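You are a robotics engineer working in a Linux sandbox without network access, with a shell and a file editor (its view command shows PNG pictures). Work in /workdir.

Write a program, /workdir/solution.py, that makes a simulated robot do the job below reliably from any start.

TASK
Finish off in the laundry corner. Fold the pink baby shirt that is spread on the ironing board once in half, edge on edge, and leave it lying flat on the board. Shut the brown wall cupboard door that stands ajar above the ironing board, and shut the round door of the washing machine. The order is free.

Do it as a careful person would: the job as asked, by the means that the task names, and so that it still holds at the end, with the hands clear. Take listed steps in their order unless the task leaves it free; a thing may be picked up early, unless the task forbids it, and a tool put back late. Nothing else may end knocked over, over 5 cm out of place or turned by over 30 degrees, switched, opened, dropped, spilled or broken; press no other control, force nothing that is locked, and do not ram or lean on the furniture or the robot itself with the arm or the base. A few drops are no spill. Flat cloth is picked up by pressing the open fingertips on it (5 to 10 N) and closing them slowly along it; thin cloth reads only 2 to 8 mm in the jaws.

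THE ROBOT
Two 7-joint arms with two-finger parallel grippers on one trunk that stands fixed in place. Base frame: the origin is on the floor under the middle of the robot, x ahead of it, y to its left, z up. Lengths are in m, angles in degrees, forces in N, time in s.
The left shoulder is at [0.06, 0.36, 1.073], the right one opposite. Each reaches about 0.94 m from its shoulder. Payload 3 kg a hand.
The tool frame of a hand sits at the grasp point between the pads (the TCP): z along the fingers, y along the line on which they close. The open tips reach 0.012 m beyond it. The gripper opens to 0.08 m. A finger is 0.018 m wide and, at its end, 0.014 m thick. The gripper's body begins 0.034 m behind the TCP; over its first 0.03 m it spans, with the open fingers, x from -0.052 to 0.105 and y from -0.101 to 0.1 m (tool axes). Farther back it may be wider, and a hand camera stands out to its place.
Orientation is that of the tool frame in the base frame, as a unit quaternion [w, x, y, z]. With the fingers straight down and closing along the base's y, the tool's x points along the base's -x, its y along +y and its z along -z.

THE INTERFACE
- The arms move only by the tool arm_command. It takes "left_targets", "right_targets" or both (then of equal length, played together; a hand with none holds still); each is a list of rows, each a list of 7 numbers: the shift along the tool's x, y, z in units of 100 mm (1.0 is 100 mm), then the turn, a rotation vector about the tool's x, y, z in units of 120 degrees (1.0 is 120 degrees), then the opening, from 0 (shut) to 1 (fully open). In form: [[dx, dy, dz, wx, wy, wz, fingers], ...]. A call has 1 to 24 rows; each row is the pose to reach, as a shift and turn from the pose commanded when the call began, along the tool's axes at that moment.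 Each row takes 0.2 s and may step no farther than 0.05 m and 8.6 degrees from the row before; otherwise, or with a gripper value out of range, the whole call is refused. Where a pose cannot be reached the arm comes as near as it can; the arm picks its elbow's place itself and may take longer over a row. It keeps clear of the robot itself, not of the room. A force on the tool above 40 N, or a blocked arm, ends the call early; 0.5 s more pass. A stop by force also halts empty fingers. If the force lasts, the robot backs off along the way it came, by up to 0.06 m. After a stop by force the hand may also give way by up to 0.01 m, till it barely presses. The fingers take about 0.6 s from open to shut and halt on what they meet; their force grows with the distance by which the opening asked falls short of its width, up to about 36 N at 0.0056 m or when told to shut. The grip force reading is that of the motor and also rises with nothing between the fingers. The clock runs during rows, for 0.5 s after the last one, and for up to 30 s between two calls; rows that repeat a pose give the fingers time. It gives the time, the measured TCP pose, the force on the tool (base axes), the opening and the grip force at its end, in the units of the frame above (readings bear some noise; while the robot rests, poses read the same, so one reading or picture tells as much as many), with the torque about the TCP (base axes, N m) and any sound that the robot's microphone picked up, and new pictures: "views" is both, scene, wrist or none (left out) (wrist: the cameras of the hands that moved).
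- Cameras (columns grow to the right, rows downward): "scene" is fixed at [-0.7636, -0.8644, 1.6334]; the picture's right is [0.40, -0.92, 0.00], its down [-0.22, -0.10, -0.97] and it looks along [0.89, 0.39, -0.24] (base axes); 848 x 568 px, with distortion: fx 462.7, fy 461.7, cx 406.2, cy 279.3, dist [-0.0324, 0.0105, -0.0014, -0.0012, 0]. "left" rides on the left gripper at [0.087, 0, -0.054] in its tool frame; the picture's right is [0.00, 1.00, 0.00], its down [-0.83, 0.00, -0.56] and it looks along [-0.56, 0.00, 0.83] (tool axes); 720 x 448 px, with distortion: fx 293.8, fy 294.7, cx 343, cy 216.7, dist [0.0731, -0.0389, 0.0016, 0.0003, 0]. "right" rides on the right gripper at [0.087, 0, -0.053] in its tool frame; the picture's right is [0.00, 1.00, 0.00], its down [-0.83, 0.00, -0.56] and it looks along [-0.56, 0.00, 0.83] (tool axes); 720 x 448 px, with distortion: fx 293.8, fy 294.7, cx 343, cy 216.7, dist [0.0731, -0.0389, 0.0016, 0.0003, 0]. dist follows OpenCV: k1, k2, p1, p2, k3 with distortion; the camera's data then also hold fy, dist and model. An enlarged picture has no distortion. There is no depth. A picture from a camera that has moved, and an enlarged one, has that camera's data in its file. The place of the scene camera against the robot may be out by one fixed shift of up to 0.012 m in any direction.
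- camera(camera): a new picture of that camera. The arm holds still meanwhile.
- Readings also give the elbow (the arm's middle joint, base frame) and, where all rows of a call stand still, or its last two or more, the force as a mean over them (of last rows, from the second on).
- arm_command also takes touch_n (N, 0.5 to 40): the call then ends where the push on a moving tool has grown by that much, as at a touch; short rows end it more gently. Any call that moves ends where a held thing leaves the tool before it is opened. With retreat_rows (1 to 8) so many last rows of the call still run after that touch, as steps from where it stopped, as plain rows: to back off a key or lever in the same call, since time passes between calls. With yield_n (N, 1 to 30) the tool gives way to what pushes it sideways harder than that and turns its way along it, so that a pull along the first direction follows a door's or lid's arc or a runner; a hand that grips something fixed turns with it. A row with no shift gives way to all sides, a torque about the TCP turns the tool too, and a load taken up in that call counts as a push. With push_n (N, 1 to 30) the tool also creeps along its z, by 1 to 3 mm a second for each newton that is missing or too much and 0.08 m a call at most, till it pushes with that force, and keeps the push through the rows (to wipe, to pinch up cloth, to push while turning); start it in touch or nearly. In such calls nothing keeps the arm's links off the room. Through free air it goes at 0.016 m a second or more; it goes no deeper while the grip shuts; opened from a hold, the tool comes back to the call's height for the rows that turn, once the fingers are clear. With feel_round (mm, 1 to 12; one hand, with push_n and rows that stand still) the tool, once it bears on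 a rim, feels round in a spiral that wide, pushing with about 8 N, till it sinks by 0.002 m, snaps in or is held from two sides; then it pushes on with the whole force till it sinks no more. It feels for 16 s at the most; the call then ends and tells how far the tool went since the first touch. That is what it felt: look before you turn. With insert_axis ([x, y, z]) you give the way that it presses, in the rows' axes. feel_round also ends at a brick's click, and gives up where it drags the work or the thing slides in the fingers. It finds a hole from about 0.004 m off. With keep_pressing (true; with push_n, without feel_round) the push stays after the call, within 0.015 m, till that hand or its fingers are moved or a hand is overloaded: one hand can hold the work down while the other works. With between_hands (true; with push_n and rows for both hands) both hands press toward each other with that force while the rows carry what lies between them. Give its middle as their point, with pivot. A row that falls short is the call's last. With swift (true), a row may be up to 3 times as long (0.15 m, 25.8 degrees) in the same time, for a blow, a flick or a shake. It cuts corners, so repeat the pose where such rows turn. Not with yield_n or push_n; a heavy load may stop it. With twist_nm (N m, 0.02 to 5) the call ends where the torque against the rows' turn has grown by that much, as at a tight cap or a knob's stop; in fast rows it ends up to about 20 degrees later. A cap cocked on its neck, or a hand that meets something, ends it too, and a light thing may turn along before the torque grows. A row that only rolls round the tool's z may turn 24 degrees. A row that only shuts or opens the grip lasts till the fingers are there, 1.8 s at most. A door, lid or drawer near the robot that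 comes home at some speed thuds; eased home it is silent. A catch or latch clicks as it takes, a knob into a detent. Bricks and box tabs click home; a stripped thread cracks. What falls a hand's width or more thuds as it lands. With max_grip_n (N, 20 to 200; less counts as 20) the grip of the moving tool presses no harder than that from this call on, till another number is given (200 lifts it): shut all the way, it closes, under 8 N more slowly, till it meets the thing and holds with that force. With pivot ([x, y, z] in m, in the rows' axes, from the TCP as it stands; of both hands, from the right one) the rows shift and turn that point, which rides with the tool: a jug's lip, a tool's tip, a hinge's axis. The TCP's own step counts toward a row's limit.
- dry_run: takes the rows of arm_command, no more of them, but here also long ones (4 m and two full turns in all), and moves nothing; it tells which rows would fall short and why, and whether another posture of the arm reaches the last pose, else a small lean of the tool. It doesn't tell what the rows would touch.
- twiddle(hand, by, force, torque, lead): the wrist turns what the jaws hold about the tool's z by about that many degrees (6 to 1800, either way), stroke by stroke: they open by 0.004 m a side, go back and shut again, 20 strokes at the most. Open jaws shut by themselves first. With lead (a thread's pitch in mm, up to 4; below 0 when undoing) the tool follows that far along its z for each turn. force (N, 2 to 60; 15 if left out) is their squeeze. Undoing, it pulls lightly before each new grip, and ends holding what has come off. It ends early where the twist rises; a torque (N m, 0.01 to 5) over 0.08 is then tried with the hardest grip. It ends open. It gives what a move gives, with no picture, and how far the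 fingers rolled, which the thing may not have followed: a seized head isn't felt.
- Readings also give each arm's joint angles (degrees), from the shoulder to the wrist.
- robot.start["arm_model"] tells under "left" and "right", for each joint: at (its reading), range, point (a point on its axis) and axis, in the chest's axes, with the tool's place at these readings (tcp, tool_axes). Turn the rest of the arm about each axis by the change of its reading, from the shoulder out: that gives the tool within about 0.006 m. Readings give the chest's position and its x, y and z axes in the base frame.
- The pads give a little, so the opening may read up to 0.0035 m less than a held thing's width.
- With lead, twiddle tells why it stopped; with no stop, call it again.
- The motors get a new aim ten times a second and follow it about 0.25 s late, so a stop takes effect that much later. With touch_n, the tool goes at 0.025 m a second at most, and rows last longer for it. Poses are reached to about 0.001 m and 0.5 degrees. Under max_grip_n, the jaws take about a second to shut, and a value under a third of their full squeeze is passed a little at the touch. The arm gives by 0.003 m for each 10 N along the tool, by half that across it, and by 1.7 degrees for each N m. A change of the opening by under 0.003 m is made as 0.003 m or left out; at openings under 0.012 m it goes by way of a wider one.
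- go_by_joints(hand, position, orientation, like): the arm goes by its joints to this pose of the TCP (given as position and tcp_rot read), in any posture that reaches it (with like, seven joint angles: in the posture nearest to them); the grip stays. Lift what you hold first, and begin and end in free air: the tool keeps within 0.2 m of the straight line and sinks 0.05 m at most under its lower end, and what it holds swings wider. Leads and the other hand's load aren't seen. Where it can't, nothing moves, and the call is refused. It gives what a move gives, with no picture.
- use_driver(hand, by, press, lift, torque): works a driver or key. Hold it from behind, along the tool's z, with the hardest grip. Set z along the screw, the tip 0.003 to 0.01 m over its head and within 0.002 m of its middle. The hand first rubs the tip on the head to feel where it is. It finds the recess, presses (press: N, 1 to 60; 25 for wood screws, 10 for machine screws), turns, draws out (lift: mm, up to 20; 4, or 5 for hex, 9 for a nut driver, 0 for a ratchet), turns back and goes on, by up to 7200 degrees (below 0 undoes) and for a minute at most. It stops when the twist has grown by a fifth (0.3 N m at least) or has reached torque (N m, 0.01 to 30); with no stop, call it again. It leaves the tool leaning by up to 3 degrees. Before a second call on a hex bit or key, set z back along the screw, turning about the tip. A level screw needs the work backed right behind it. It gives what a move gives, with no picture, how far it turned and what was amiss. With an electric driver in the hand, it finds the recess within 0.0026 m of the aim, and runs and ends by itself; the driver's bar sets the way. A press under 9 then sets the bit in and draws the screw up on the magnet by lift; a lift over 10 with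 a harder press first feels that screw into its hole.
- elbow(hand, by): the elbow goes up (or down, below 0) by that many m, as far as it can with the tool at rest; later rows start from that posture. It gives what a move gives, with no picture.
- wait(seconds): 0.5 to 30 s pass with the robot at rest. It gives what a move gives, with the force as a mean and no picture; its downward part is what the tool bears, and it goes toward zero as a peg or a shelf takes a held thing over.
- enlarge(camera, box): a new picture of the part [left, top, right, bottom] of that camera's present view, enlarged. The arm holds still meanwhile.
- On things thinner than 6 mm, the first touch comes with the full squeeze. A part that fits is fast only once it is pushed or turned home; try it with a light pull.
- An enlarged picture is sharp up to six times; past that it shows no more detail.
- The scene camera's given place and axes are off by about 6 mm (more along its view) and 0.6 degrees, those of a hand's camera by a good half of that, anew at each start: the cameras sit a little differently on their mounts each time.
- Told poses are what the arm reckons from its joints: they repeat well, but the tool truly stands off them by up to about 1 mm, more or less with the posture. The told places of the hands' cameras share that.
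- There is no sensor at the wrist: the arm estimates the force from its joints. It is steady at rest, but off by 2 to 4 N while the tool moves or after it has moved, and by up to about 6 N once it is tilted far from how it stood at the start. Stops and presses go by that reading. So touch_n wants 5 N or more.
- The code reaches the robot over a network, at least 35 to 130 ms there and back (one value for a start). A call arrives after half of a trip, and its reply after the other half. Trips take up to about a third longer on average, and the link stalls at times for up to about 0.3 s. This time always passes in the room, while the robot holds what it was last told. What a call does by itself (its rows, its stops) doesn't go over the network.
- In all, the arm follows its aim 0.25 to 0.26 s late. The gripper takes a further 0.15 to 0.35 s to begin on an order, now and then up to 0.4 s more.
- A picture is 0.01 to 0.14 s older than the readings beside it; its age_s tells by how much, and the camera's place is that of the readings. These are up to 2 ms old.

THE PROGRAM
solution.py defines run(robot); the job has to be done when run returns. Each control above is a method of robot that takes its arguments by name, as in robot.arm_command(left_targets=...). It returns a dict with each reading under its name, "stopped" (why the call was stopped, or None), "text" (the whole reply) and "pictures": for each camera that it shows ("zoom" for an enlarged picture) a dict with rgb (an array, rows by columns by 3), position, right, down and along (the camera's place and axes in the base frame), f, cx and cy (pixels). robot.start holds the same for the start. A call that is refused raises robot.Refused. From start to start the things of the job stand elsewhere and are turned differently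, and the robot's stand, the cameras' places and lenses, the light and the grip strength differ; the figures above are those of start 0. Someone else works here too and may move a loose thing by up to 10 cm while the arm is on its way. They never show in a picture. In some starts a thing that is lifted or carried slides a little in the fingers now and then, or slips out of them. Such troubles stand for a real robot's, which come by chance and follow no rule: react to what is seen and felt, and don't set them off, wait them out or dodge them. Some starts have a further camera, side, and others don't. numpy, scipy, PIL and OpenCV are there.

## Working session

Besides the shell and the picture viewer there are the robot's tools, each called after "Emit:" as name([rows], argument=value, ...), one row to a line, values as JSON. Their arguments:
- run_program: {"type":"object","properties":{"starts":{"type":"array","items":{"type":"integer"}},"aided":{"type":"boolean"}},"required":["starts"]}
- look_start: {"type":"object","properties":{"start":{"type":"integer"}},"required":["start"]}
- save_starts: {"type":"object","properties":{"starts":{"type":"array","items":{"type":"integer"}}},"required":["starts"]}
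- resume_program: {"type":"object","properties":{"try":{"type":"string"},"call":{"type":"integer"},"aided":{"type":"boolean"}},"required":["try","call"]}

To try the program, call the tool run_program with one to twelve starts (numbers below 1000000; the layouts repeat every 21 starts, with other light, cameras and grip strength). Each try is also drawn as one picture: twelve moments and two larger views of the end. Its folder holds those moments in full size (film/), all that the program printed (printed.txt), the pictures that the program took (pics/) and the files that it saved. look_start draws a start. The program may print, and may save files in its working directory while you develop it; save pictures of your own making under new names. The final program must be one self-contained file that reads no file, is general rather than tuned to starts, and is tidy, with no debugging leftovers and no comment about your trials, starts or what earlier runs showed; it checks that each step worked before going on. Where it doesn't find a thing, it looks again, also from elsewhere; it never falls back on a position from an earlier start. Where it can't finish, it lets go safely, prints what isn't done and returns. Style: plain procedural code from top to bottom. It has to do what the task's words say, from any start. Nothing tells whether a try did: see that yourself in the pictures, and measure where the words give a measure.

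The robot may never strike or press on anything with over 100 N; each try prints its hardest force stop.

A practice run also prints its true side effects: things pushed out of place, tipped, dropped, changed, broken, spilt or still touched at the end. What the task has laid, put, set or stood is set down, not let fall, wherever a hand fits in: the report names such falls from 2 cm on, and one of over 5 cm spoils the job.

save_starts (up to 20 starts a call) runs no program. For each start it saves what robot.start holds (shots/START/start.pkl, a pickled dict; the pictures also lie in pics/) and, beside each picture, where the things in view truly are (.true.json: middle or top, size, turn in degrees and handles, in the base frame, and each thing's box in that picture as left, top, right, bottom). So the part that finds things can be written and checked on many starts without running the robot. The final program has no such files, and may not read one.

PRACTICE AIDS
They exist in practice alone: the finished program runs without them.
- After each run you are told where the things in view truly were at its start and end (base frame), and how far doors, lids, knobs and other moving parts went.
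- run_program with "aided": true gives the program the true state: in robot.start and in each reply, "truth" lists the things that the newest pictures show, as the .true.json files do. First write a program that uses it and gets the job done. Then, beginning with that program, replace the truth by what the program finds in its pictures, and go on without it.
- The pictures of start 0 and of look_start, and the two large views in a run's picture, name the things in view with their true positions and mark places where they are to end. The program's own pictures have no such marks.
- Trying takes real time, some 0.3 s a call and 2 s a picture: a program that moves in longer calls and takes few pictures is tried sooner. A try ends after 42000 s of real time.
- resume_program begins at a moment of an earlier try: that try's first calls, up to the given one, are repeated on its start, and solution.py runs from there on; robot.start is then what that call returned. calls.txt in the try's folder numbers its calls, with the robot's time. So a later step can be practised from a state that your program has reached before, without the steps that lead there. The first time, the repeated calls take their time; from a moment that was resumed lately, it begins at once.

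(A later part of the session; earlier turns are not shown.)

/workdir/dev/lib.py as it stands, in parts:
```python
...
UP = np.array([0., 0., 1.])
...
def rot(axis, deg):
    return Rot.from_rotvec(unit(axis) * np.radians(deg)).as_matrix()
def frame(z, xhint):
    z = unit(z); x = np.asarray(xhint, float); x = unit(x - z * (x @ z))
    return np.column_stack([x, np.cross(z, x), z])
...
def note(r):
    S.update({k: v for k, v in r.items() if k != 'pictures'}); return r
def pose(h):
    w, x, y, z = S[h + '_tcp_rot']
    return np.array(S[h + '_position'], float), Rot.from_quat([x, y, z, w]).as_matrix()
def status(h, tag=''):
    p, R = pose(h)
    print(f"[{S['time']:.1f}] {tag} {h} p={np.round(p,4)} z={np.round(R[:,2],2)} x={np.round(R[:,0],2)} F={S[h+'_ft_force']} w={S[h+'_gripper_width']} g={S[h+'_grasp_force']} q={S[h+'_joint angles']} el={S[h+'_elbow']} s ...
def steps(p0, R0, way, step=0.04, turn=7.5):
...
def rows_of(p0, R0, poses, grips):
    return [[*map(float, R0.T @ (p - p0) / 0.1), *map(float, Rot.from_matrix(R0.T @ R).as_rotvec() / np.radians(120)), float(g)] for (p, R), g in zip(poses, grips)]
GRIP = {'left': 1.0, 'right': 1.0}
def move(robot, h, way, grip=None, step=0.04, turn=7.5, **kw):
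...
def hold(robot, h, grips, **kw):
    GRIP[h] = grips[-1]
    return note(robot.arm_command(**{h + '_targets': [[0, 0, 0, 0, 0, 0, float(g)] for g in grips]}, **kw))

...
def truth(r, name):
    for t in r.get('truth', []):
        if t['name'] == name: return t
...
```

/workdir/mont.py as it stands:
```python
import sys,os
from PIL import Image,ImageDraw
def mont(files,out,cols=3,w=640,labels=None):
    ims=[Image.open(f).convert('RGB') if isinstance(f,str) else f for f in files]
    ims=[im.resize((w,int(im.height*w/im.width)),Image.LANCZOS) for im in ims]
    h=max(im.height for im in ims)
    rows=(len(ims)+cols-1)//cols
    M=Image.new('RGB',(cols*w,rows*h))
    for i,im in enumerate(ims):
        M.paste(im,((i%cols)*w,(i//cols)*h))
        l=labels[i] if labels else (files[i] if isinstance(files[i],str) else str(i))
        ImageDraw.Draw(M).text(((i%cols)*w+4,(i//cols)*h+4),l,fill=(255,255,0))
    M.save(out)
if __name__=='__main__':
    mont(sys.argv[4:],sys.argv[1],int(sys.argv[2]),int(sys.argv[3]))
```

```bash
cd /workdir; ls runs runs/003_start3 runs/003_start3/pics runs/003_start3/film; cat runs/003_start3/calls.txt | cut -c1-200; grep -E '^\[' runs/003_start3/printed.txt | head -5; python3 mont.py view/a.png 3 600 runs/003_start3/pics/*left.png
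```

```text
runs:
003_start3

runs/003_start3:
calls.txt
film
film.png
pics
printed.txt
solution.py

runs/003_start3/film:
00_0s.png
01_6s.png
02_6s.png
03_14s.png
04_16s.png
05_16s.png
06_19s.png
07_19s.png
08_22s.png
09_27s.png
10_27s.png
11_27s.png

runs/003_start3/pics:
000_left.json
000_left.png
000_right.json
000_right.png
000_scene.json
000_scene.png
000_side.json
000_side.png
002_left.json
002_left.png
005_left.json
005_left.png
006_left.json
006_left.png
008_left.json
008_left.png
008_scene.json
008_scene.png
009_left.json
009_left.png
009_scene.json
009_scene.png
010_left.json
010_left.png
010_scene.json
010_scene.png
013_left.json
013_left.png
013_scene.json
013_scene.png
1 1.6 s arm_command
2 3.6 s arm_command
3 5.6 s arm_command
4 8.1 s arm_command
5 14.3 s arm_command
6 15.9 s arm_command
7 18.6 s arm_command
8 21.8 s arm_command
9 24.2 s arm_command
10 25.7 s arm_command
11 27.4 s arm_command
[1.6] down left p=[0.452  0.3598 1.1563] z=[-0. -0. -1.] x=[-1. -0.  0.] F=[-0.3, 0.3, 0.9] w=0.08 g=0.0 q=[4.9, -30.3, -4.1, 135.9, -2.0, 74.4, 2.0] el=[-0.028, 0.3729, 1.387] stop=None
[3.6] look left p=[0.6593 0.1992 1.1712] z=[-0.35  0.   -0.94] x=[-0.94 -0.    0.35] F=[1.8, -3.4, 0.0] w=0.08 g=0.0 q=[11.4, 29.1, 3.0, 60.4, 3.5, 110.6, 14.9] el=[0.28, 0.3109, 1.3091] stop=None
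[5.6] above left p=[0.6608 0.0898 0.9304] z=[-0.   -0.01 -1.  ] x=[-1.  0.  0.] F=[0.1, -0.1, 1.3] w=0.04 g=0.1 q=[20.2, 27.9, 4.5, 101.0, -2.3, 51.3, 25.5] el=[0.265, 0.2781, 1.3141] stop=None
[8.1] touch left p=[0.6601 0.0897 0.8938] z=[ 0.  0. -1.] x=[-1.  0. -0.] F=[-1.5, -0.3, 2.3] w=0.04 g=0.0 q=[20.6, 30.9, 4.1, 102.1, -3.1, 47.1, 26.2] el=[0.276, 0.2719, 1.302] stop=stopped in row 2 (left hand): the force on the tool changed by as much as was asked; the commanded pose now lies on the row's line, as far along as the tool got
[14.3] pinch left p=[0.661  0.0903 0.8938] z=[ 0.01  0.   -1.  ] x=[-1.    0.   -0.01] F=[-1.0, 1.0, 7.1] w=0.0029 g=19.4 q=[20.7, 30.9, 4.0, 102.2, -3.3, 46.6, 26.3] el=[0.276, 0.2728, 1.302] stop=None
```

View /workdir/view/a.png

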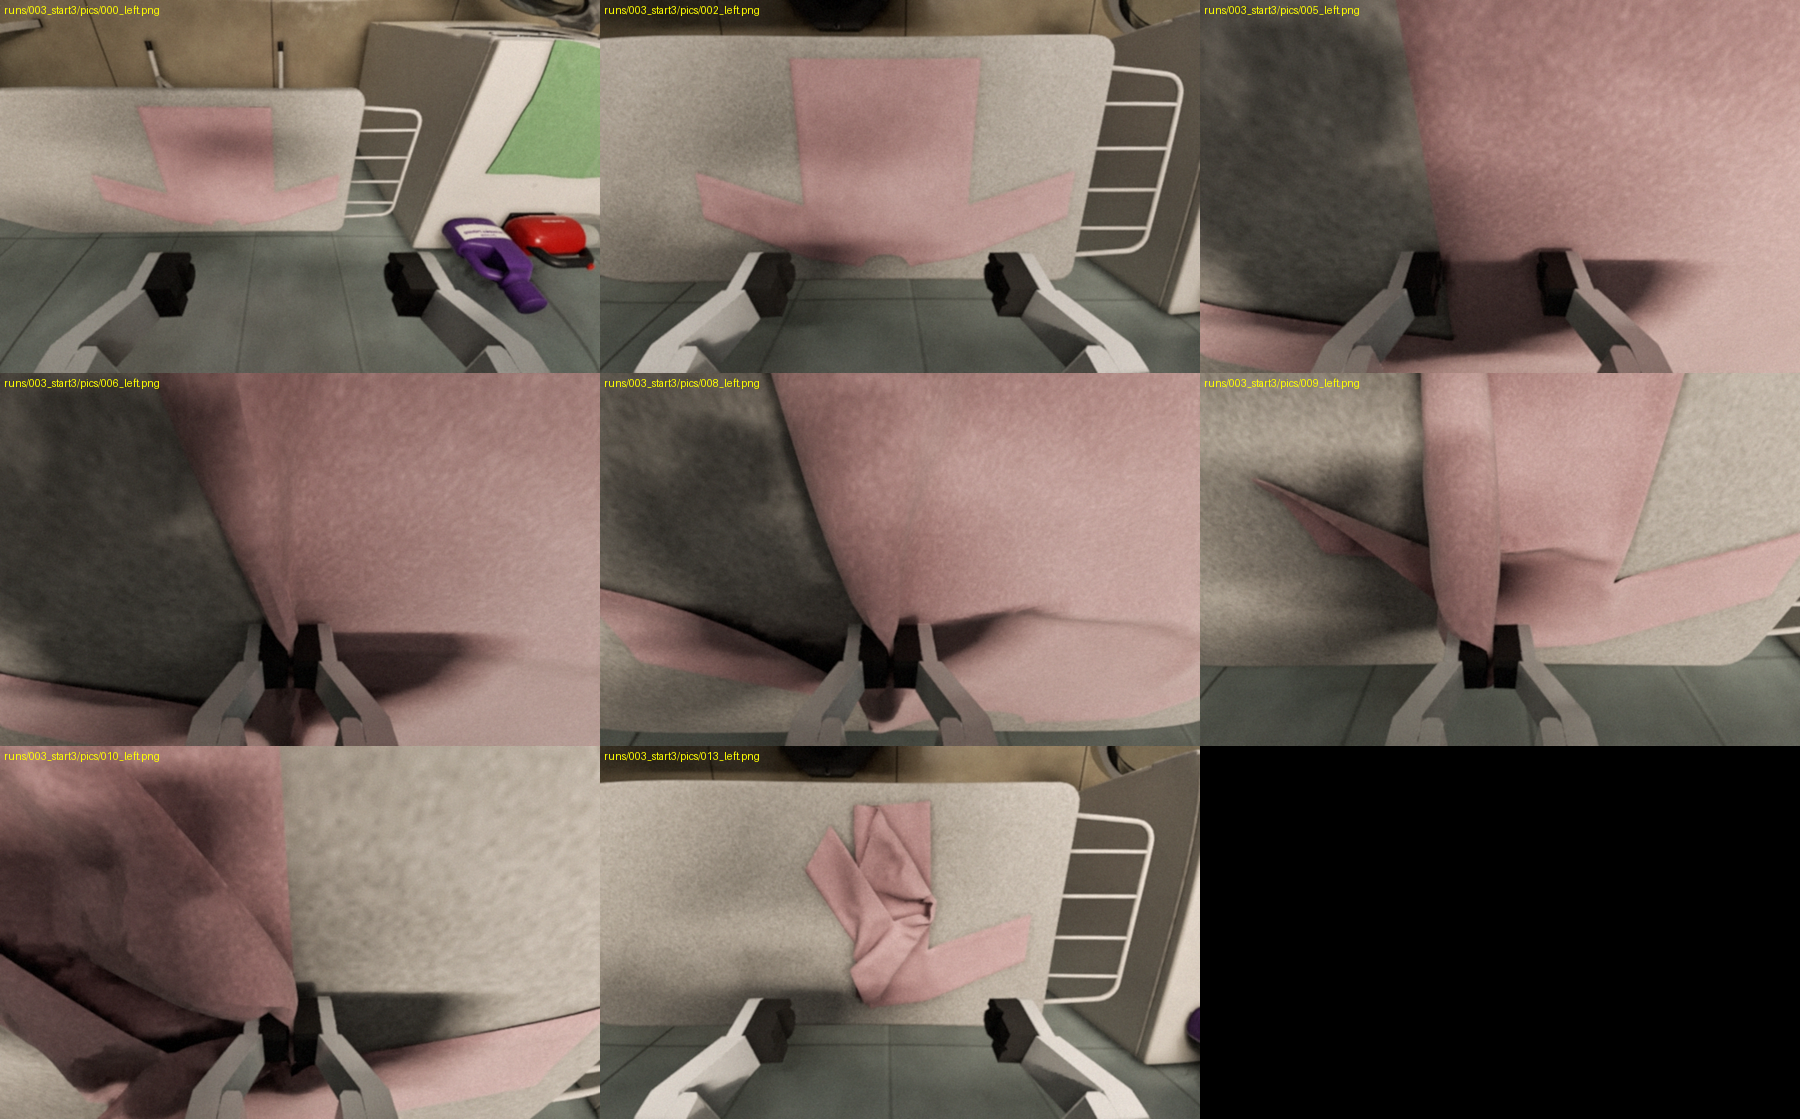

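```bash
cd /workdir; cat > dev/vis.py <<'E'
import json,numpy as np,cv2
from PIL import Image
def load(f):
    c=json.load(open(f[:-4]+'.json')); c={k:(np.array(v) if isinstance(v,list) else v) for k,v in c.items()}
    c['rgb']=np.array(Image.open(f).convert('RGB')); return c
def project(c,P):
    d=np.asarray(P,float)-c['position']; z=d@c['along']; zz=np.where(z>1e-3,z,1e-3)
    x=d@c['right']/zz; y=d@c['down']/zz
    k1,k2,p1,p2,k3=c.get('dist',np.zeros(5)); r2=x*x+y*y; g=1+k1*r2+k2*r2*r2
    u=c['cx']+c['f']*(x*g+2*p1*x*y+p2*(r2+2*x*x)); v=c['cy']+c.get('fy',c['f'])*(y*g+p1*(r2+2*y*y)+2*p2*x*y)
    bad=(z<1e-3)|(r2>2.4)
    return np.stack([np.where(bad,-1e4,u),np.where(bad,-1e4,v)],-1)
def ortho(c,W,z,xr=(0.45,0.9),yr=(-0.15,0.6),res=0.001):
    X,Y=np.meshgrid(np.arange(xr[1],xr[0],-res),np.arange(yr[1],yr[0],-res),indexing='ij')
    P=np.stack([X,Y,np.full_like(X,z)],-1)
    o=W([0,0,0]); A=np.array([W(e)-o for e in np.eye(3)])
    uv=project(c,P@A+o).astype(np.float32)
    return cv2.remap(c['rgb'],uv[...,0],uv[...,1],cv2.INTER_CUBIC)
def WB(p): return np.asarray(p,float)
def WA(p):
    s=np.sqrt(.5); return np.array([[s,s,0],[-s,s,0],[0,0,1]])@(np.asarray(p,float)-[0,.3,0])
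def Wof(start): return WB if start%21 in(2,3,6,8,11) else WA
E
python3 - <<'E'
import sys; sys.path.insert(0,'/workdir/dev')
from vis import *
c=load('/workdir/runs/003_start3/pics/002_left.png')
im=ortho(c,WB,0.881,res=0.0006).copy()
for x in np.arange(.5,.9,.05):
    r=int((0.9-x)/0.0006); cv2.line(im,(0,r),(im.shape[1],r),(0,0,255),1); cv2.putText(im,f'{x:.2f}',(0,r),0,.5,(255,255,0))
for y in np.arange(-.1,.6,.05):
    r=int((0.6-y)/0.0006); cv2.line(im,(r,0),(r,im.shape[0]),(0,0,255),1); cv2.putText(im,f'{y:.2f}',(r,15),0,.5,(255,255,0))
Image.fromarray(im).save('/workdir/view/a.png')
E
```

```text
(no output)
```

View /workdir/view/a.png

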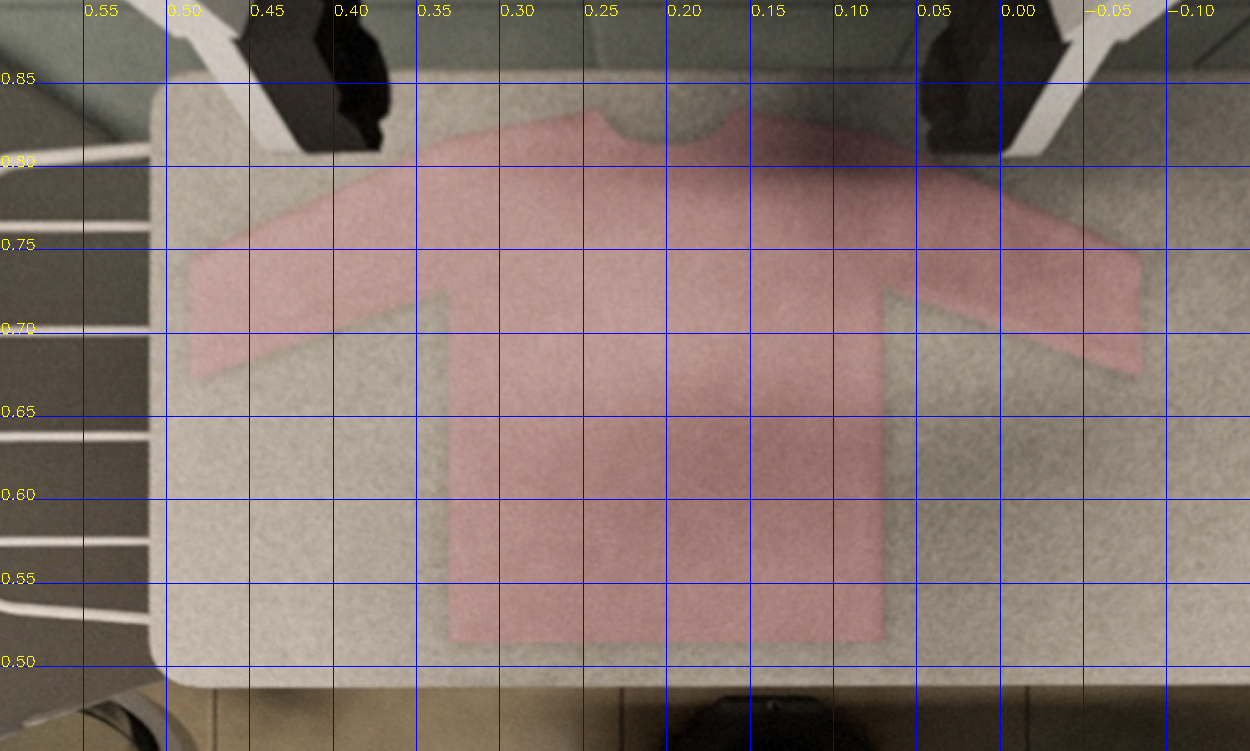

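```bash
cd /workdir
cat >> dev/lib.py <<'E'

def move2(robot, ways, step=0.02, turn=6, **kw):
    hs = list(ways); cur = {h: pose(h) for h in hs}; out = {h: [] for h in hs}
    for k in range(len(ways[hs[0]])):
        n = max(len(steps(*cur[h], [ways[h][k]], step, turn)) for h in hs)
        for h in hs:
            (p0, R0), (p, R) = cur[h], ways[h][k]
            rv = Rot.from_matrix(R0.T @ R).as_rotvec()
            out[h] += [(p0 + (p - p0) * i / n, R0 @ Rot.from_rotvec(rv * i / n).as_matrix()) for i in range(1, n + 1)]
            cur[h] = (p, R)
    N = len(out[hs[0]])
    for i in range(0, N, 24):
        k = dict(kw)
        if i + 24 < N: k.pop('views', None)
        r = note(robot.arm_command(**{h + '_targets': rows_of(*pose(h), out[h][i:i + 24], [GRIP[h]] * 24) for h in hs}, **k))
        if r['stopped']: break
    return r

def shirt_truth(r):
    t = truth(r, 'pink baby shirt')
    if t: print('   shirt', {k: v for k, v in t.items() if k not in ('name', 'box', 'corners')})

def layout(start):
    f = start['pictures']['scene']['position']
    tab = {0:(-0.7636,-0.8644),1:(-0.5509,-1.2044),2:(0.2824,-1.2164),3:(-0.638,1.0629),4:(-0.4728,-0.5232),5:(-0.2872,-0.9782),6:(0.3805,-0.6392),7:(-0.4774,-1.1962),8:(0.5384,-0.6392),9:(-0.0694,-0.0495),10:(-0.4303,-0.4956),11:(-0.5199,1.1322),12:(-0.5751,-0.5306),13:(-0.1166,-0.9453),14:(-0.6557,-0.4125),15:(-0.7481,-0.5029),16:(-0.2926,-1.1136),17:(-0.4165,-0.4558),18:(-0.3192,-1.0399),19:(-0.6363,-0.4248),20:(-0.7956,-0.5988)}
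    return min(tab, key=lambda k: np.hypot(tab[k][0] - f[0], tab[k][1] - f[1]))
E
cat > dev/e2.py <<'E'
def tool(tx, ty=0, yaw=0):
    # fingers lean toward +x by tx, toward +y by ty
    return rot([1, 0, 0], ty) @ rot([0, 1, 0], -tx) @ rot(UP, yaw) @ frame([0, 0, -1], [-1, 0, 0])

def pinch(robot, h, spot, R, inward, gap):
    # inner finger stays at spot, outer finger sweeps
    tip = np.array([*spot, 0.881]) - inward * gap / 2
    low = R[:, 2] * 0.012 - R[:, 0] * 0.009 * np.sign(R[2, 0]) * (abs(R[2, 0]) > 0.05)
    p = tip - low
    move(robot, h, [(p + [0, 0, 0.05], R)], grip=gap / 0.08)
    move(robot, h, [(p + [0, 0, 0.012], R)])
    r = move(robot, h, [(p - [0, 0, 0.012], R)], touch_n=5, views='wrist'); status(h, 'touch')
    p0, R0 = pose(h)
    n = 10
    ks = [0, 0, 0] + list(np.linspace(0, 1, n + 1)[1:]) + [1, 1]
    rows = rows_of(p0, R0, [(p0 + inward * gap / 2 * k, R0) for k in ks], [(1 - k) * gap / 0.08 for k in ks])
    GRIP[h] = 0
    r = note(robot.arm_command(**{h + '_targets': rows}, push_n=7, views='wrist')); status(h, 'pinch'); shirt_truth(r)

def run(robot):
    note(robot.start)
    L = layout(robot.start)
    d, gap = {3: (0.02, 0.03), 11: (0.03, 0.04), 6: (0.013, 0.022)}[L]
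    c, m = 'left', 'right'
    for h in (c, m):
        p, R = pose(h); move(robot, h, [(p + [0, 0, -0.15], R)])
    Y = np.array([0, 1., 0])
    Rc = tool(10); Rm = tool(28)
    pinch(robot, c, (0.725, -0.083 + d), Rc, Y, gap)
    z0 = pose(c)[0][2]
    rc = 0.283 - d; rm = 0.13 - d
    def at(x, s, r):
        # s: -r..r along the fold
        s = np.clip(s, -r, r)
        return np.array([x, 0.2 + s, z0 + 0.003 + r - abs(s)])
    xc = pose(c)[0][0]
    r = move(robot, c, [(at(xc, -rm, rc), Rc)], step=0.015, views='both'); status(c, 'up'); shirt_truth(r)
    pinch(robot, m, (0.535, 0.07 + d), Rm, Y, gap)
    xm = pose(m)[0][0]
    r = move2(robot, {c: [(at(xc, 0, rc), tool(10, -15))], m: [(at(xm, 0, rm), Rm)]}, step=0.015, views='both'); status(c, 'top'); status(m, 'top'); shirt_truth(r)
    r = move2(robot, {c: [(at(xc, rm, rc), tool(10, -25))], m: [(at(xm, rm, rm) + [0, 0.008, 0.005], tool(33))]}, step=0.015, views='both'); status(c, 'hem down'); status(m, 'hem down'); shirt_truth(r)
    hold(robot, m, [0.1, 0.2, 0.3, 0.3])
    p, R = pose(m)
    r = move(robot, m, [(p + [0, 0.02, 0.0], R), (p + [-0.03, 0.02, 0.04], R)], step=0.01, views='wrist'); status(m, 'let go'); shirt_truth(r)
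    move(robot, m, [(np.array([0.4, -0.1, 1.0]), tool(20))])
    r = move(robot, c, [(at(xc, rc, rc) + [0, 0.008, 0.005], tool(10, -25))], step=0.015, views='both'); status(c, 'cuff down'); shirt_truth(r)
    hold(robot, c, [0.1, 0.2, 0.3, 0.3])
    p, R = pose(c)
    move(robot, c, [(p + [0, 0.02, 0.0], R), (p + [0, 0.03, 0.05], R)], step=0.01)
    r = move(robot, c, [([0.68, 0.3, 1.12], tool(-25))], grip=1, views='both'); status(c, 'look'); shirt_truth(r)
E
cat dev/lib.py dev/e2.py > solution.py
```

```text
(no output)
```

Emit:
run_program(starts=[3,11,6], aided=true)

```text
start 3: the program ran to its end; ended at 54 s after 20 calls; force stops 0; side effects: none; picture: runs/004_start3/film.png
truly, at the start (base frame, m): mending cupboard left door middle [0.571, 0.29, 1.774], turned to 25.0 degrees (shut 0.0, open 100.0); washing machine door middle [0.289, 1.065, 0.442], turned to 30.0 degrees (shut 0.0, open 130.0); pink baby shirt middle [0.692, 0.2, 0.88], its own corners [[0.52, 0.33, 0.882], [0.52, 0.07, 0.881], [0.751, -0.083, 0.882], [0.751, 0.483, 0.882]], 100% lying open; ironing board top top [0.68, 0.132, 0.879], turned -90.0 degrees
truly, at the end (base frame, m): mending cupboard left door middle [0.571, 0.29, 1.774], turned to 25.0 degrees (shut 0.0, open 100.0); washing machine door middle [0.289, 1.065, 0.442], turned to 30.0 degrees (shut 0.0, open 130.0); pink baby shirt middle [0.691, 0.306, 0.882], its own corners [[0.519, 0.328, 0.88], [0.527, 0.33, 0.893], [0.75, 0.48, 0.89], [0.751, 0.482, 0.882]], 54% lying open; ironing board top top [0.68, 0.132, 0.879], turned -90.0 degrees; ironing board middle [0.68, 0.02, 0.439], turned -90.0 degrees
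truly, parts that move: mending cupboard left door turns from 0 (shut) to 100 (open) degrees: 25 at the start, 25 to 25 on the way, 25 at the end; washing machine door turns from 0 (shut) to 130 (open) degrees: 30 at the start, 30 to 30 on the way, 30 at the end
': 1.046, 'own_corners': [[0.519, 0.328, 0.881], [0.535, 0.089, 0.894], [0.748, 0.087, 1.036], [0.751, 0.482, 0.882]], 'lies_open': 0.92}
[28.6] top left p=[0.7328 0.2    1.1602] z=[ 0.17 -0.25 -0.95] x=[-0.98 -0.04 -0.17] F=[-1.0, 1.1, 2.5] w=0.0034 g=22.0 q=[0.7, 16.4, 11.4, 88.1, 10.3, 63.1, 8.8] el=[0.2271, 0.3421, 1.353] stop=None
[28.6] top right p=[0.5395 0.2014 1.0032] z=[ 0.47  0.   -0.88] x=[-0.88  0.   -0.47] F=[-1.2, 0.2, -0.9] w=0.0022 g=31.5 q=[36.0, 31.5, 21.0, 91.0, -44.7, 49.8, 79.4] el=[0.2288, -0.2, 1.3019] stop=None
   shirt {'centre': [0.69, 0.253, 0.931], 'top_z': 1.16, 'own_corners': [[0.519, 0.328, 0.881], [0.534, 0.201, 1.002], [0.749, 0.193, 1.149], [0.751, 0.482, 0.882]], 'lies_open': 0.58}
[31.5] hem down left p=[0.7332 0.3102 1.0509] z=[ 0.18 -0.42 -0.89] x=[-0.98 -0.07 -0.16] F=[-3.0, 0.2, 4.1] w=0.0033 g=21.6 q=[-10.5, 18.7, 10.7, 101.0, 27.2, 53.3, -13.4] el=[0.2382, 0.3769, 1.346] stop=None
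[31.5] hem down right p=[0.5415 0.3178 0.9015] z=[ 0.54 -0.01 -0.84] x=[-0.84 -0.   -0.54] F=[-2.5, -0.6, 0.8] w=0.0022 g=30.9 q=[50.8, 59.2, 14.8, 58.3, -51.2, 55.1, 84.1] el=[0.241, -0.1049, 1.166] stop=None
   shirt {'centre': [0.692, 0.29, 0.897], 'top_z': 1.05, 'own_corners': [[0.519, 0.328, 0.88], [0.536, 0.317, 0.899], [0.748, 0.302, 1.041], [0.751, 0.482, 0.882]], 'lies_open': 0.54}
[40.4] let go right p=[0.5106 0.3379 0.9424] z=[ 0.54 -0.   -0.84] x=[-0.84 -0.   -0.54] F=[-2.4, -0.9, -1.1] w=0.0236 g=0.2 q=[53.8, 56.8, 15.4, 56.6, -49.6, 59.9, 83.6] el=[0.224, -0.0991, 1.1792] stop=None
   shirt {'centre': [0.692, 0.289, 0.896], 'top_z': 1.05, 'own_corners': [[0.519, 0.328, 0.88], [0.531, 0.331, 0.894], [0.749, 0.301, 1.041], [0.751, 0.482, 0.882]], 'lies_open': 0.54}
[47.0] cuff down left p=[0.7322 0.4703 0.9036] z=[ 0.18 -0.42 -0.89] x=[-0.98 -0.07 -0.16] F=[-1.5, 1.4, 3.4] w=0.0034 g=21.4 q=[-20.9, 33.4, 7.6, 98.8, 30.8, 48.4, -33.2] el=[0.2899, 0.436, 1.2921] stop=None
   shirt {'centre': [0.691, 0.306, 0.883], 'top_z': 0.909, 'own_corners': [[0.519, 0.328, 0.88], [0.527, 0.33, 0.893], [0.747, 0.461, 0.894], [0.751, 0.482, 0.882]], 'lies_open': 0.54}
[53.5] look left p=[0.6806 0.3005 1.1201] z=[-0.42  0.01 -0.91] x=[-0.91  0.    0.42] F=[0.7, -0.4, 0.8] w=0.0798 g=0.1 q=[1.6, 33.2, 5.1, 61.4, -0.4, 110.5, 6.4] el=[0.3009, 0.346, 1.293] stop=None
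   shirt {'centre': [0.691, 0.306, 0.882], 'top_z': 0.897, 'own_corners': [[0.519, 0.328, 0.88], [0.527, 0.33, 0.893], [0.75, 0.48, 0.89], [0.751, 0.482, 0.882]], 'lies_open': 0.54}

start 11: the program ran to its end; ended at 48 s after 20 calls; force stops 0; side effects: none; picture: runs/004_start11/film.png
truly, at the start (base frame, m): mending cupboard left door middle [0.571, 0.29, 1.774], turned to 25.0 degrees (shut 0.0, open 100.0); washing machine door middle [0.289, 1.065, 0.442], turned to 30.0 degrees (shut 0.0, open 130.0); pink baby shirt middle [0.692, 0.2, 0.88], its own corners [[0.52, 0.33, 0.882], [0.52, 0.07, 0.881], [0.751, -0.083, 0.882], [0.751, 0.483, 0.882]], 100% lying open; ironing board top top [0.68, 0.132, 0.879], turned -90.0 degrees
truly, at the end (base frame, m): mending cupboard left door middle [0.571, 0.29, 1.774], turned to 25.0 degrees (shut 0.0, open 100.0); washing machine door middle [0.289, 1.065, 0.442], turned to 30.0 degrees (shut 0.0, open 130.0); pink baby shirt middle [0.691, 0.32, 0.883], its own corners [[0.514, 0.326, 0.88], [0.519, 0.327, 0.893], [0.75, 0.495, 0.89], [0.752, 0.501, 0.882]], 54% lying open; ironing board top top [0.68, 0.132, 0.879], turned -90.0 degrees; ironing board middle [0.68, 0.02, 0.439], turned -90.0 degrees
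truly, parts that move: mending cupboard left door turns from 0 (shut) to 100 (open) degrees: 25 at the start, 25 to 25 on the way, 25 at the end; washing machine door turns from 0 (shut) to 130 (open) degrees: 30 at the start, 30 to 30 on the way, 30 at the end
p_z': 1.047, 'own_corners': [[0.519, 0.326, 0.881], [0.524, 0.094, 0.889], [0.749, 0.096, 1.036], [0.752, 0.48, 0.882]], 'lies_open': 0.88}
[27.8] top left p=[0.7331 0.2004 1.1498] z=[ 0.17 -0.25 -0.95] x=[-0.98 -0.04 -0.17] F=[-0.4, -0.2, 1.7] w=0.003 g=24.8 q=[0.5, 16.5, 11.6, 89.5, 10.5, 61.6, 8.5] el=[0.2269, 0.3419, 1.3529] stop=None
[27.8] top right p=[0.5391 0.2002 0.9934] z=[ 0.47 -0.   -0.88] x=[-0.88  0.   -0.47] F=[-2.3, -0.9, -0.3] w=0.0025 g=25.5 q=[36.4, 31.9, 20.4, 91.7, -45.4, 48.8, 80.6] el=[0.2298, -0.1991, 1.3002] stop=None
   shirt {'centre': [0.69, 0.249, 0.93], 'top_z': 1.156, 'own_corners': [[0.519, 0.327, 0.881], [0.523, 0.196, 0.987], [0.748, 0.193, 1.141], [0.752, 0.48, 0.882]], 'lies_open': 0.58}
[30.4] hem down left p=[0.7322 0.2993 1.05  ] z=[ 0.18 -0.41 -0.89] x=[-0.98 -0.08 -0.16] F=[-1.2, 1.2, 1.8] w=0.003 g=24.9 q=[-9.9, 18.4, 11.3, 101.6, 26.8, 52.2, -12.2] el=[0.2371, 0.3739, 1.347] stop=None
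[30.4] hem down right p=[0.5403 0.3083 0.9025] z=[ 0.54  0.   -0.84] x=[-0.84 -0.01 -0.54] F=[0.0, -1.9, -0.4] w=0.0025 g=25.6 q=[49.7, 56.5, 14.8, 62.9, -51.5, 53.2, 84.9] el=[0.2432, -0.1121, 1.1811] stop=None
   shirt {'centre': [0.691, 0.287, 0.898], 'top_z': 1.055, 'own_corners': [[0.519, 0.328, 0.88], [0.525, 0.303, 0.895], [0.747, 0.29, 1.043], [0.752, 0.48, 0.882]], 'lies_open': 0.54}
[35.1] let go right p=[0.5104 0.3285 0.9426] z=[ 0.54  0.   -0.84] x=[-0.84 -0.01 -0.54] F=[0.2, 1.4, -0.6] w=0.0243 g=0.1 q=[52.5, 54.1, 15.6, 61.4, -49.8, 57.9, 84.4] el=[0.227, -0.1061, 1.1938] stop=None
   shirt {'centre': [0.692, 0.287, 0.897], 'top_z': 1.055, 'own_corners': [[0.519, 0.328, 0.88], [0.524, 0.325, 0.895], [0.747, 0.291, 1.043], [0.752, 0.48, 0.882]], 'lies_open': 0.54}
[41.8] cuff down left p=[0.7324 0.4607 0.9015] z=[ 0.17 -0.42 -0.89] x=[-0.98 -0.07 -0.16] F=[-1.8, 2.4, 0.0] w=0.003 g=24.3 q=[-20.5, 33.3, 8.1, 99.4, 30.5, 47.6, -32.7] el=[0.2901, 0.434, 1.292] stop=None
   shirt {'centre': [0.692, 0.303, 0.883], 'top_z': 0.909, 'own_corners': [[0.519, 0.328, 0.88], [0.524, 0.329, 0.892], [0.748, 0.452, 0.895], [0.752, 0.48, 0.882]], 'lies_open': 0.54}
[48.3] look left p=[0.6809 0.3009 1.1203] z=[-0.42 -0.   -0.91] x=[-0.91 -0.    0.42] F=[0.3, 1.7, 0.5] w=0.08 g=0.1 q=[1.2, 33.3, 5.5, 61.3, -0.2, 110.6, 6.6] el=[0.3021, 0.347, 1.292] stop=None
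   shirt {'centre': [0.691, 0.32, 0.883], 'top_z': 0.897, 'own_corners': [[0.514, 0.326, 0.88], [0.519, 0.327, 0.893], [0.75, 0.495, 0.89], [0.752, 0.501, 0.882]], 'lies_open': 0.54}

start 6: the program ran to its end; ended at 52 s after 20 calls; force stops 0; side effects: none; picture: runs/004_start6/film.png
truly, at the start (base frame, m): mending cupboard left door middle [0.571, 0.29, 1.774], turned to 25.0 degrees (shut 0.0, open 100.0); washing machine door middle [0.289, 1.065, 0.442], turned to 30.0 degrees (shut 0.0, open 130.0); pink baby shirt middle [0.692, 0.2, 0.88], its own corners [[0.52, 0.33, 0.882], [0.52, 0.07, 0.881], [0.751, -0.083, 0.882], [0.751, 0.483, 0.882]], 100% lying open; ironing board top top [0.68, 0.132, 0.879], turned -90.0 degrees; yellow clothes peg middle [0.756, 0.33, 1.525], turned -89.0 degrees; blue clothes peg middle [0.756, 0.399, 1.525], turned -92.0 degrees; yellow clothes peg middle [0.758, 0.35, 1.525], turned -92.0 degrees; blue clothes peg middle [0.761, 0.375, 1.525], turned -88.0 degrees; red clothes peg middle [0.76, 0.422, 1.525], turned -87.0 degrees; red clothes peg middle [0.758, 0.448, 1.525], turned -90.0 degrees
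truly, at the end (base frame, m): mending cupboard left door middle [0.571, 0.29, 1.774], turned to 25.0 degrees (shut 0.0, open 100.0); washing machine door middle [0.289, 1.065, 0.442], turned to 30.0 degrees (shut 0.0, open 130.0); pink baby shirt middle [0.687, 0.295, 0.885], its own corners [[0.52, 0.329, 0.88], [0.621, 0.154, 0.902], [0.743, 0.469, 0.89], [0.751, 0.482, 0.882]], 59% lying open; ironing board top top [0.68, 0.132, 0.879], turned -90.0 degrees; ironing board middle [0.68, 0.02, 0.439], turned -90.0 degrees; yellow clothes peg middle [0.756, 0.33, 1.525], turned -89.0 degrees; yellow clothes peg middle [0.758, 0.35, 1.525], turned -92.0 degrees; blue clothes peg middle [0.761, 0.375, 1.525], turned -88.0 degrees; blue clothes peg middle [0.756, 0.399, 1.525], turned -92.0 degrees; red clothes peg middle [0.76, 0.422, 1.525], turned -87.0 degrees; red clothes peg middle [0.758, 0.448, 1.525], turned -90.0 degrees
truly, parts that move: mending cupboard left door turns from 0 (shut) to 100 (open) degrees: 25 at the start, 25 to 25 on the way, 25 at the end; washing machine door turns from 0 (shut) to 130 (open) degrees: 30 at the start, 30 to 30 on the way, 30 at the end
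op_z': 1.043, 'own_corners': [[0.519, 0.328, 0.883], [0.524, 0.07, 0.883], [0.738, 0.069, 1.033], [0.751, 0.482, 0.882]], 'lies_open': 0.95}
[29.6] top left p=[0.7319 0.1998 1.1676] z=[ 0.18 -0.25 -0.95] x=[-0.98 -0.04 -0.17] F=[1.4, 1.3, -0.5] w=0.0011 g=25.3 q=[0.9, 16.3, 11.2, 87.2, 10.3, 64.1, 9.0] el=[0.226, 0.3411, 1.354] stop=None
[29.6] top right p=[0.5389 0.2014 1.0102] z=[ 0.46  0.   -0.89] x=[-0.89 -0.01 -0.46] F=[-2.8, 1.1, 0.1] w=0.0 g=3.7 q=[35.6, 31.0, 21.5, 90.9, -44.1, 50.3, 78.3] el=[0.228, -0.2021, 1.3041] stop=None
   shirt {'centre': [0.684, 0.239, 0.926], 'top_z': 1.17, 'own_corners': [[0.52, 0.329, 0.881], [0.527, 0.089, 0.936], [0.738, 0.179, 1.155], [0.751, 0.482, 0.882]], 'lies_open': 0.7}
[32.9] hem down left p=[0.7327 0.3172 1.0501] z=[ 0.17 -0.42 -0.89] x=[-0.99 -0.08 -0.15] F=[-0.2, 1.7, 0.6] w=0.0011 g=24.8 q=[-10.5, 18.7, 10.1, 100.9, 27.2, 53.7, -13.7] el=[0.2379, 0.378, 1.3459] stop=None
[32.9] hem down right p=[0.5402 0.3248 0.9021] z=[ 0.55 -0.01 -0.84] x=[-0.84  0.   -0.55] F=[-1.4, -0.4, -1.3] w=0.0 g=3.3 q=[51.7, 60.9, 14.8, 55.1, -50.8, 56.6, 83.7] el=[0.2379, -0.1001, 1.157] stop=None
   shirt {'centre': [0.687, 0.263, 0.897], 'top_z': 1.045, 'own_corners': [[0.519, 0.328, 0.881], [0.595, 0.096, 0.892], [0.735, 0.295, 1.041], [0.751, 0.482, 0.882]], 'lies_open': 0.66}
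[37.9] let go right p=[0.51   0.3456 0.9414] z=[ 0.55 -0.01 -0.84] x=[-0.84  0.   -0.55] F=[0.1, 2.9, -0.6] w=0.0239 g=0.0 q=[54.9, 59.3, 15.2, 52.3, -49.3, 61.6, 83.1] el=[0.2221, -0.092, 1.1661] stop=None
   shirt {'centre': [0.687, 0.263, 0.897], 'top_z': 1.046, 'own_corners': [[0.519, 0.328, 0.881], [0.595, 0.096, 0.892], [0.735, 0.294, 1.041], [0.751, 0.482, 0.882]], 'lies_open': 0.66}
[44.6] cuff down left p=[0.7336 0.4775 0.9021] z=[ 0.18 -0.42 -0.89] x=[-0.98 -0.08 -0.16] F=[0.7, -0.4, 0.8] w=0.0011 g=24.3 q=[-21.0, 33.9, 7.1, 98.0, 31.1, 48.7, -33.8] el=[0.2919, 0.438, 1.289] stop=None
   shirt {'centre': [0.688, 0.295, 0.885], 'top_z': 0.924, 'own_corners': [[0.52, 0.329, 0.88], [0.621, 0.154, 0.901], [0.734, 0.46, 0.895], [0.751, 0.482, 0.881]], 'lies_open': 0.58}
[52.3] look left p=[0.6812 0.3014 1.1207] z=[-0.43 -0.   -0.9 ] x=[-0.9  -0.    0.43] F=[1.8, -0.3, -0.6] w=0.0802 g=0.2 q=[1.6, 33.5, 4.8, 60.7, 0.1, 110.9, 6.5] el=[0.303, 0.3461, 1.2911] stop=None
   shirt {'centre': [0.687, 0.295, 0.885], 'top_z': 0.923, 'own_corners': [[0.52, 0.329, 0.88], [0.621, 0.154, 0.902], [0.743, 0.469, 0.89], [0.751, 0.482, 0.882]], 'lies_open': 0.59}
```

```bash
cd /workdir; ls runs
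```

```text
003_start3
004_start11
004_start3
004_start6
```

```bash
cd /workdir; ls -l --time-style=full-iso runs/*/film.png runs/*/solution.py runs/*/printed.txt runs/004_start3/pics/*left.png | cut -c30-; grep -h -E 'touch|pinch' runs/004_start*/printed.txt | cut -c1-150; python3 - <<'E'
import sys,glob; sys.path.insert(0,'/workdir/dev'); sys.path.insert(0,'/workdir')
from vis import *; from mont import mont
ims=[]
for s in (3,11,6):
    ims.append(Image.open(sorted(glob.glob(f'runs/004_start{s}/pics/*left.png'))[-1]))
for s in (3,11,6):
    ims.append(Image.open(sorted(glob.glob(f'runs/004_start{s}/pics/*right.png'))[1]))
for s in (3,11,6):
    ims.append(Image.open(sorted(glob.glob(f'runs/004_start{s}/pics/*right.png'))[2]))
mont(ims,'view/a.png',3,600)
E
```

```text
332 1970-01-01 00:00:00.000000000 +0000 runs/003_start3/film.png
595 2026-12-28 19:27:25.955192044 +0000 runs/003_start3/printed.txt
551 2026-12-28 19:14:14.661480240 +0000 runs/003_start3/solution.py
753 1970-01-01 00:00:00.000000000 +0000 runs/004_start11/film.png
249 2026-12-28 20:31:46.535376604 +0000 runs/004_start11/printed.txt
190 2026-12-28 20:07:53.841824316 +0000 runs/004_start11/solution.py
537 1970-01-01 00:00:00.000000000 +0000 runs/004_start3/film.png
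861 1970-01-01 00:00:00.000000000 +0000 runs/004_start3/pics/000_left.png
863 1970-01-01 00:00:00.000000000 +0000 runs/004_start3/pics/006_left.png
784 1970-01-01 00:00:00.000000000 +0000 runs/004_start3/pics/007_left.png
327 1970-01-01 00:00:00.000000000 +0000 runs/004_start3/pics/009_left.png
952 1970-01-01 00:00:00.000000000 +0000 runs/004_start3/pics/015_left.png
621 1970-01-01 00:00:00.000000000 +0000 runs/004_start3/pics/016_left.png
239 1970-01-01 00:00:00.000000000 +0000 runs/004_start3/pics/022_left.png
573 1970-01-01 00:00:00.000000000 +0000 runs/004_start3/pics/025_left.png
251 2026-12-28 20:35:37.475387644 +0000 runs/004_start3/printed.txt
190 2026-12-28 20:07:52.924921359 +0000 runs/004_start3/solution.py
822 1970-01-01 00:00:00.000000000 +0000 runs/004_start6/film.png
242 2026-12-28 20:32:45.015379399 +0000 runs/004_start6/printed.txt
190 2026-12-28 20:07:54.783242978 +0000 runs/004_start6/solution.py
[8.8] touch left p=[ 0.7326 -0.0731  0.8943] z=[ 0.18  0.   -0.98] x=[-0.98 -0.   -0.18] F=[0.6, 0.6, 1.4] w=0.04 g=0.0 q=[28.7, 54.5, 8.2, 63.4, -15.
[12.3] pinch left p=[ 0.7329 -0.0556  0.8941] z=[ 0.18 -0.01 -0.98] x=[-0.98 -0.   -0.18] F=[-0.8, -2.0, 6.9] w=0.003 g=24.7 q=[27.1, 51.8, 8.3, 68.4,
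[21.6] touch right p=[0.5378 0.0797 0.8962] z=[ 0.47 -0.   -0.88] x=[-0.88  0.01 -0.47] F=[-0.2, -0.1, -0.8] w=0.04 g=0.1 q=[29.7, 26.2, 14.7, 115.0, 
[25.2] pinch right p=[0.5405 0.0988 0.8958] z=[ 0.47 -0.   -0.88] x=[-0.88  0.   -0.47] F=[-1.8, -3.4, 6.9] w=0.0025 g=26.3 q=[31.0, 28.5, 15.0, 111.4
[9.1] touch left p=[ 0.732  -0.0778  0.8953] z=[ 0.18 -0.   -0.98] x=[-0.98  0.   -0.18] F=[-0.6, 0.2, 2.0] w=0.0298 g=0.0 q=[29.0, 55.0, 8.4, 62.4, -
[12.7] pinch left p=[ 0.7329 -0.0643  0.8947] z=[ 0.18 -0.   -0.98] x=[-0.98 -0.   -0.18] F=[-0.2, -4.3, 7.8] w=0.0036 g=22.4 q=[27.9, 53.1, 8.3, 65.9
[22.2] touch right p=[0.538  0.0744 0.8959] z=[ 0.47 -0.   -0.88] x=[-0.88  0.   -0.47] F=[-2.7, -0.1, 1.1] w=0.0297 g=0.0 q=[29.0, 25.8, 14.9, 115.7,
[25.8] pinch right p=[0.5405 0.0888 0.8954] z=[ 0.47  0.   -0.88] x=[-0.88  0.   -0.47] F=[-2.7, -3.7, 6.9] w=0.0022 g=31.0 q=[29.9, 27.5, 15.0, 113.2
[9.0] touch left p=[ 0.7319 -0.0812  0.8945] z=[ 0.18 -0.   -0.98] x=[-0.98  0.   -0.18] F=[2.4, 0.0, 1.9] w=0.0217 g=0.1 q=[29.3, 55.5, 8.3, 61.5, -1
[12.7] pinch left p=[ 0.7326 -0.0714  0.8943] z=[ 0.18 -0.01 -0.98] x=[-0.98  0.   -0.18] F=[1.8, -3.7, 7.6] w=0.0015 g=24.7 q=[28.3, 53.9, 8.4, 64.5,
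[22.8] touch right p=[0.5371 0.0716 0.8956] z=[ 0.46  0.   -0.89] x=[-0.89  0.   -0.46] F=[-1.3, 2.4, 2.2] w=0.022 g=0.2 q=[28.5, 25.5, 15.0, 116.4, -
[26.4] pinch right p=[0.5399 0.0818 0.8953] z=[ 0.47  0.   -0.88] x=[-0.88  0.01 -0.47] F=[-2.6, -1.3, 7.7] w=0.0 g=3.3 q=[29.4, 26.7, 14.9, 114.4, -5
```

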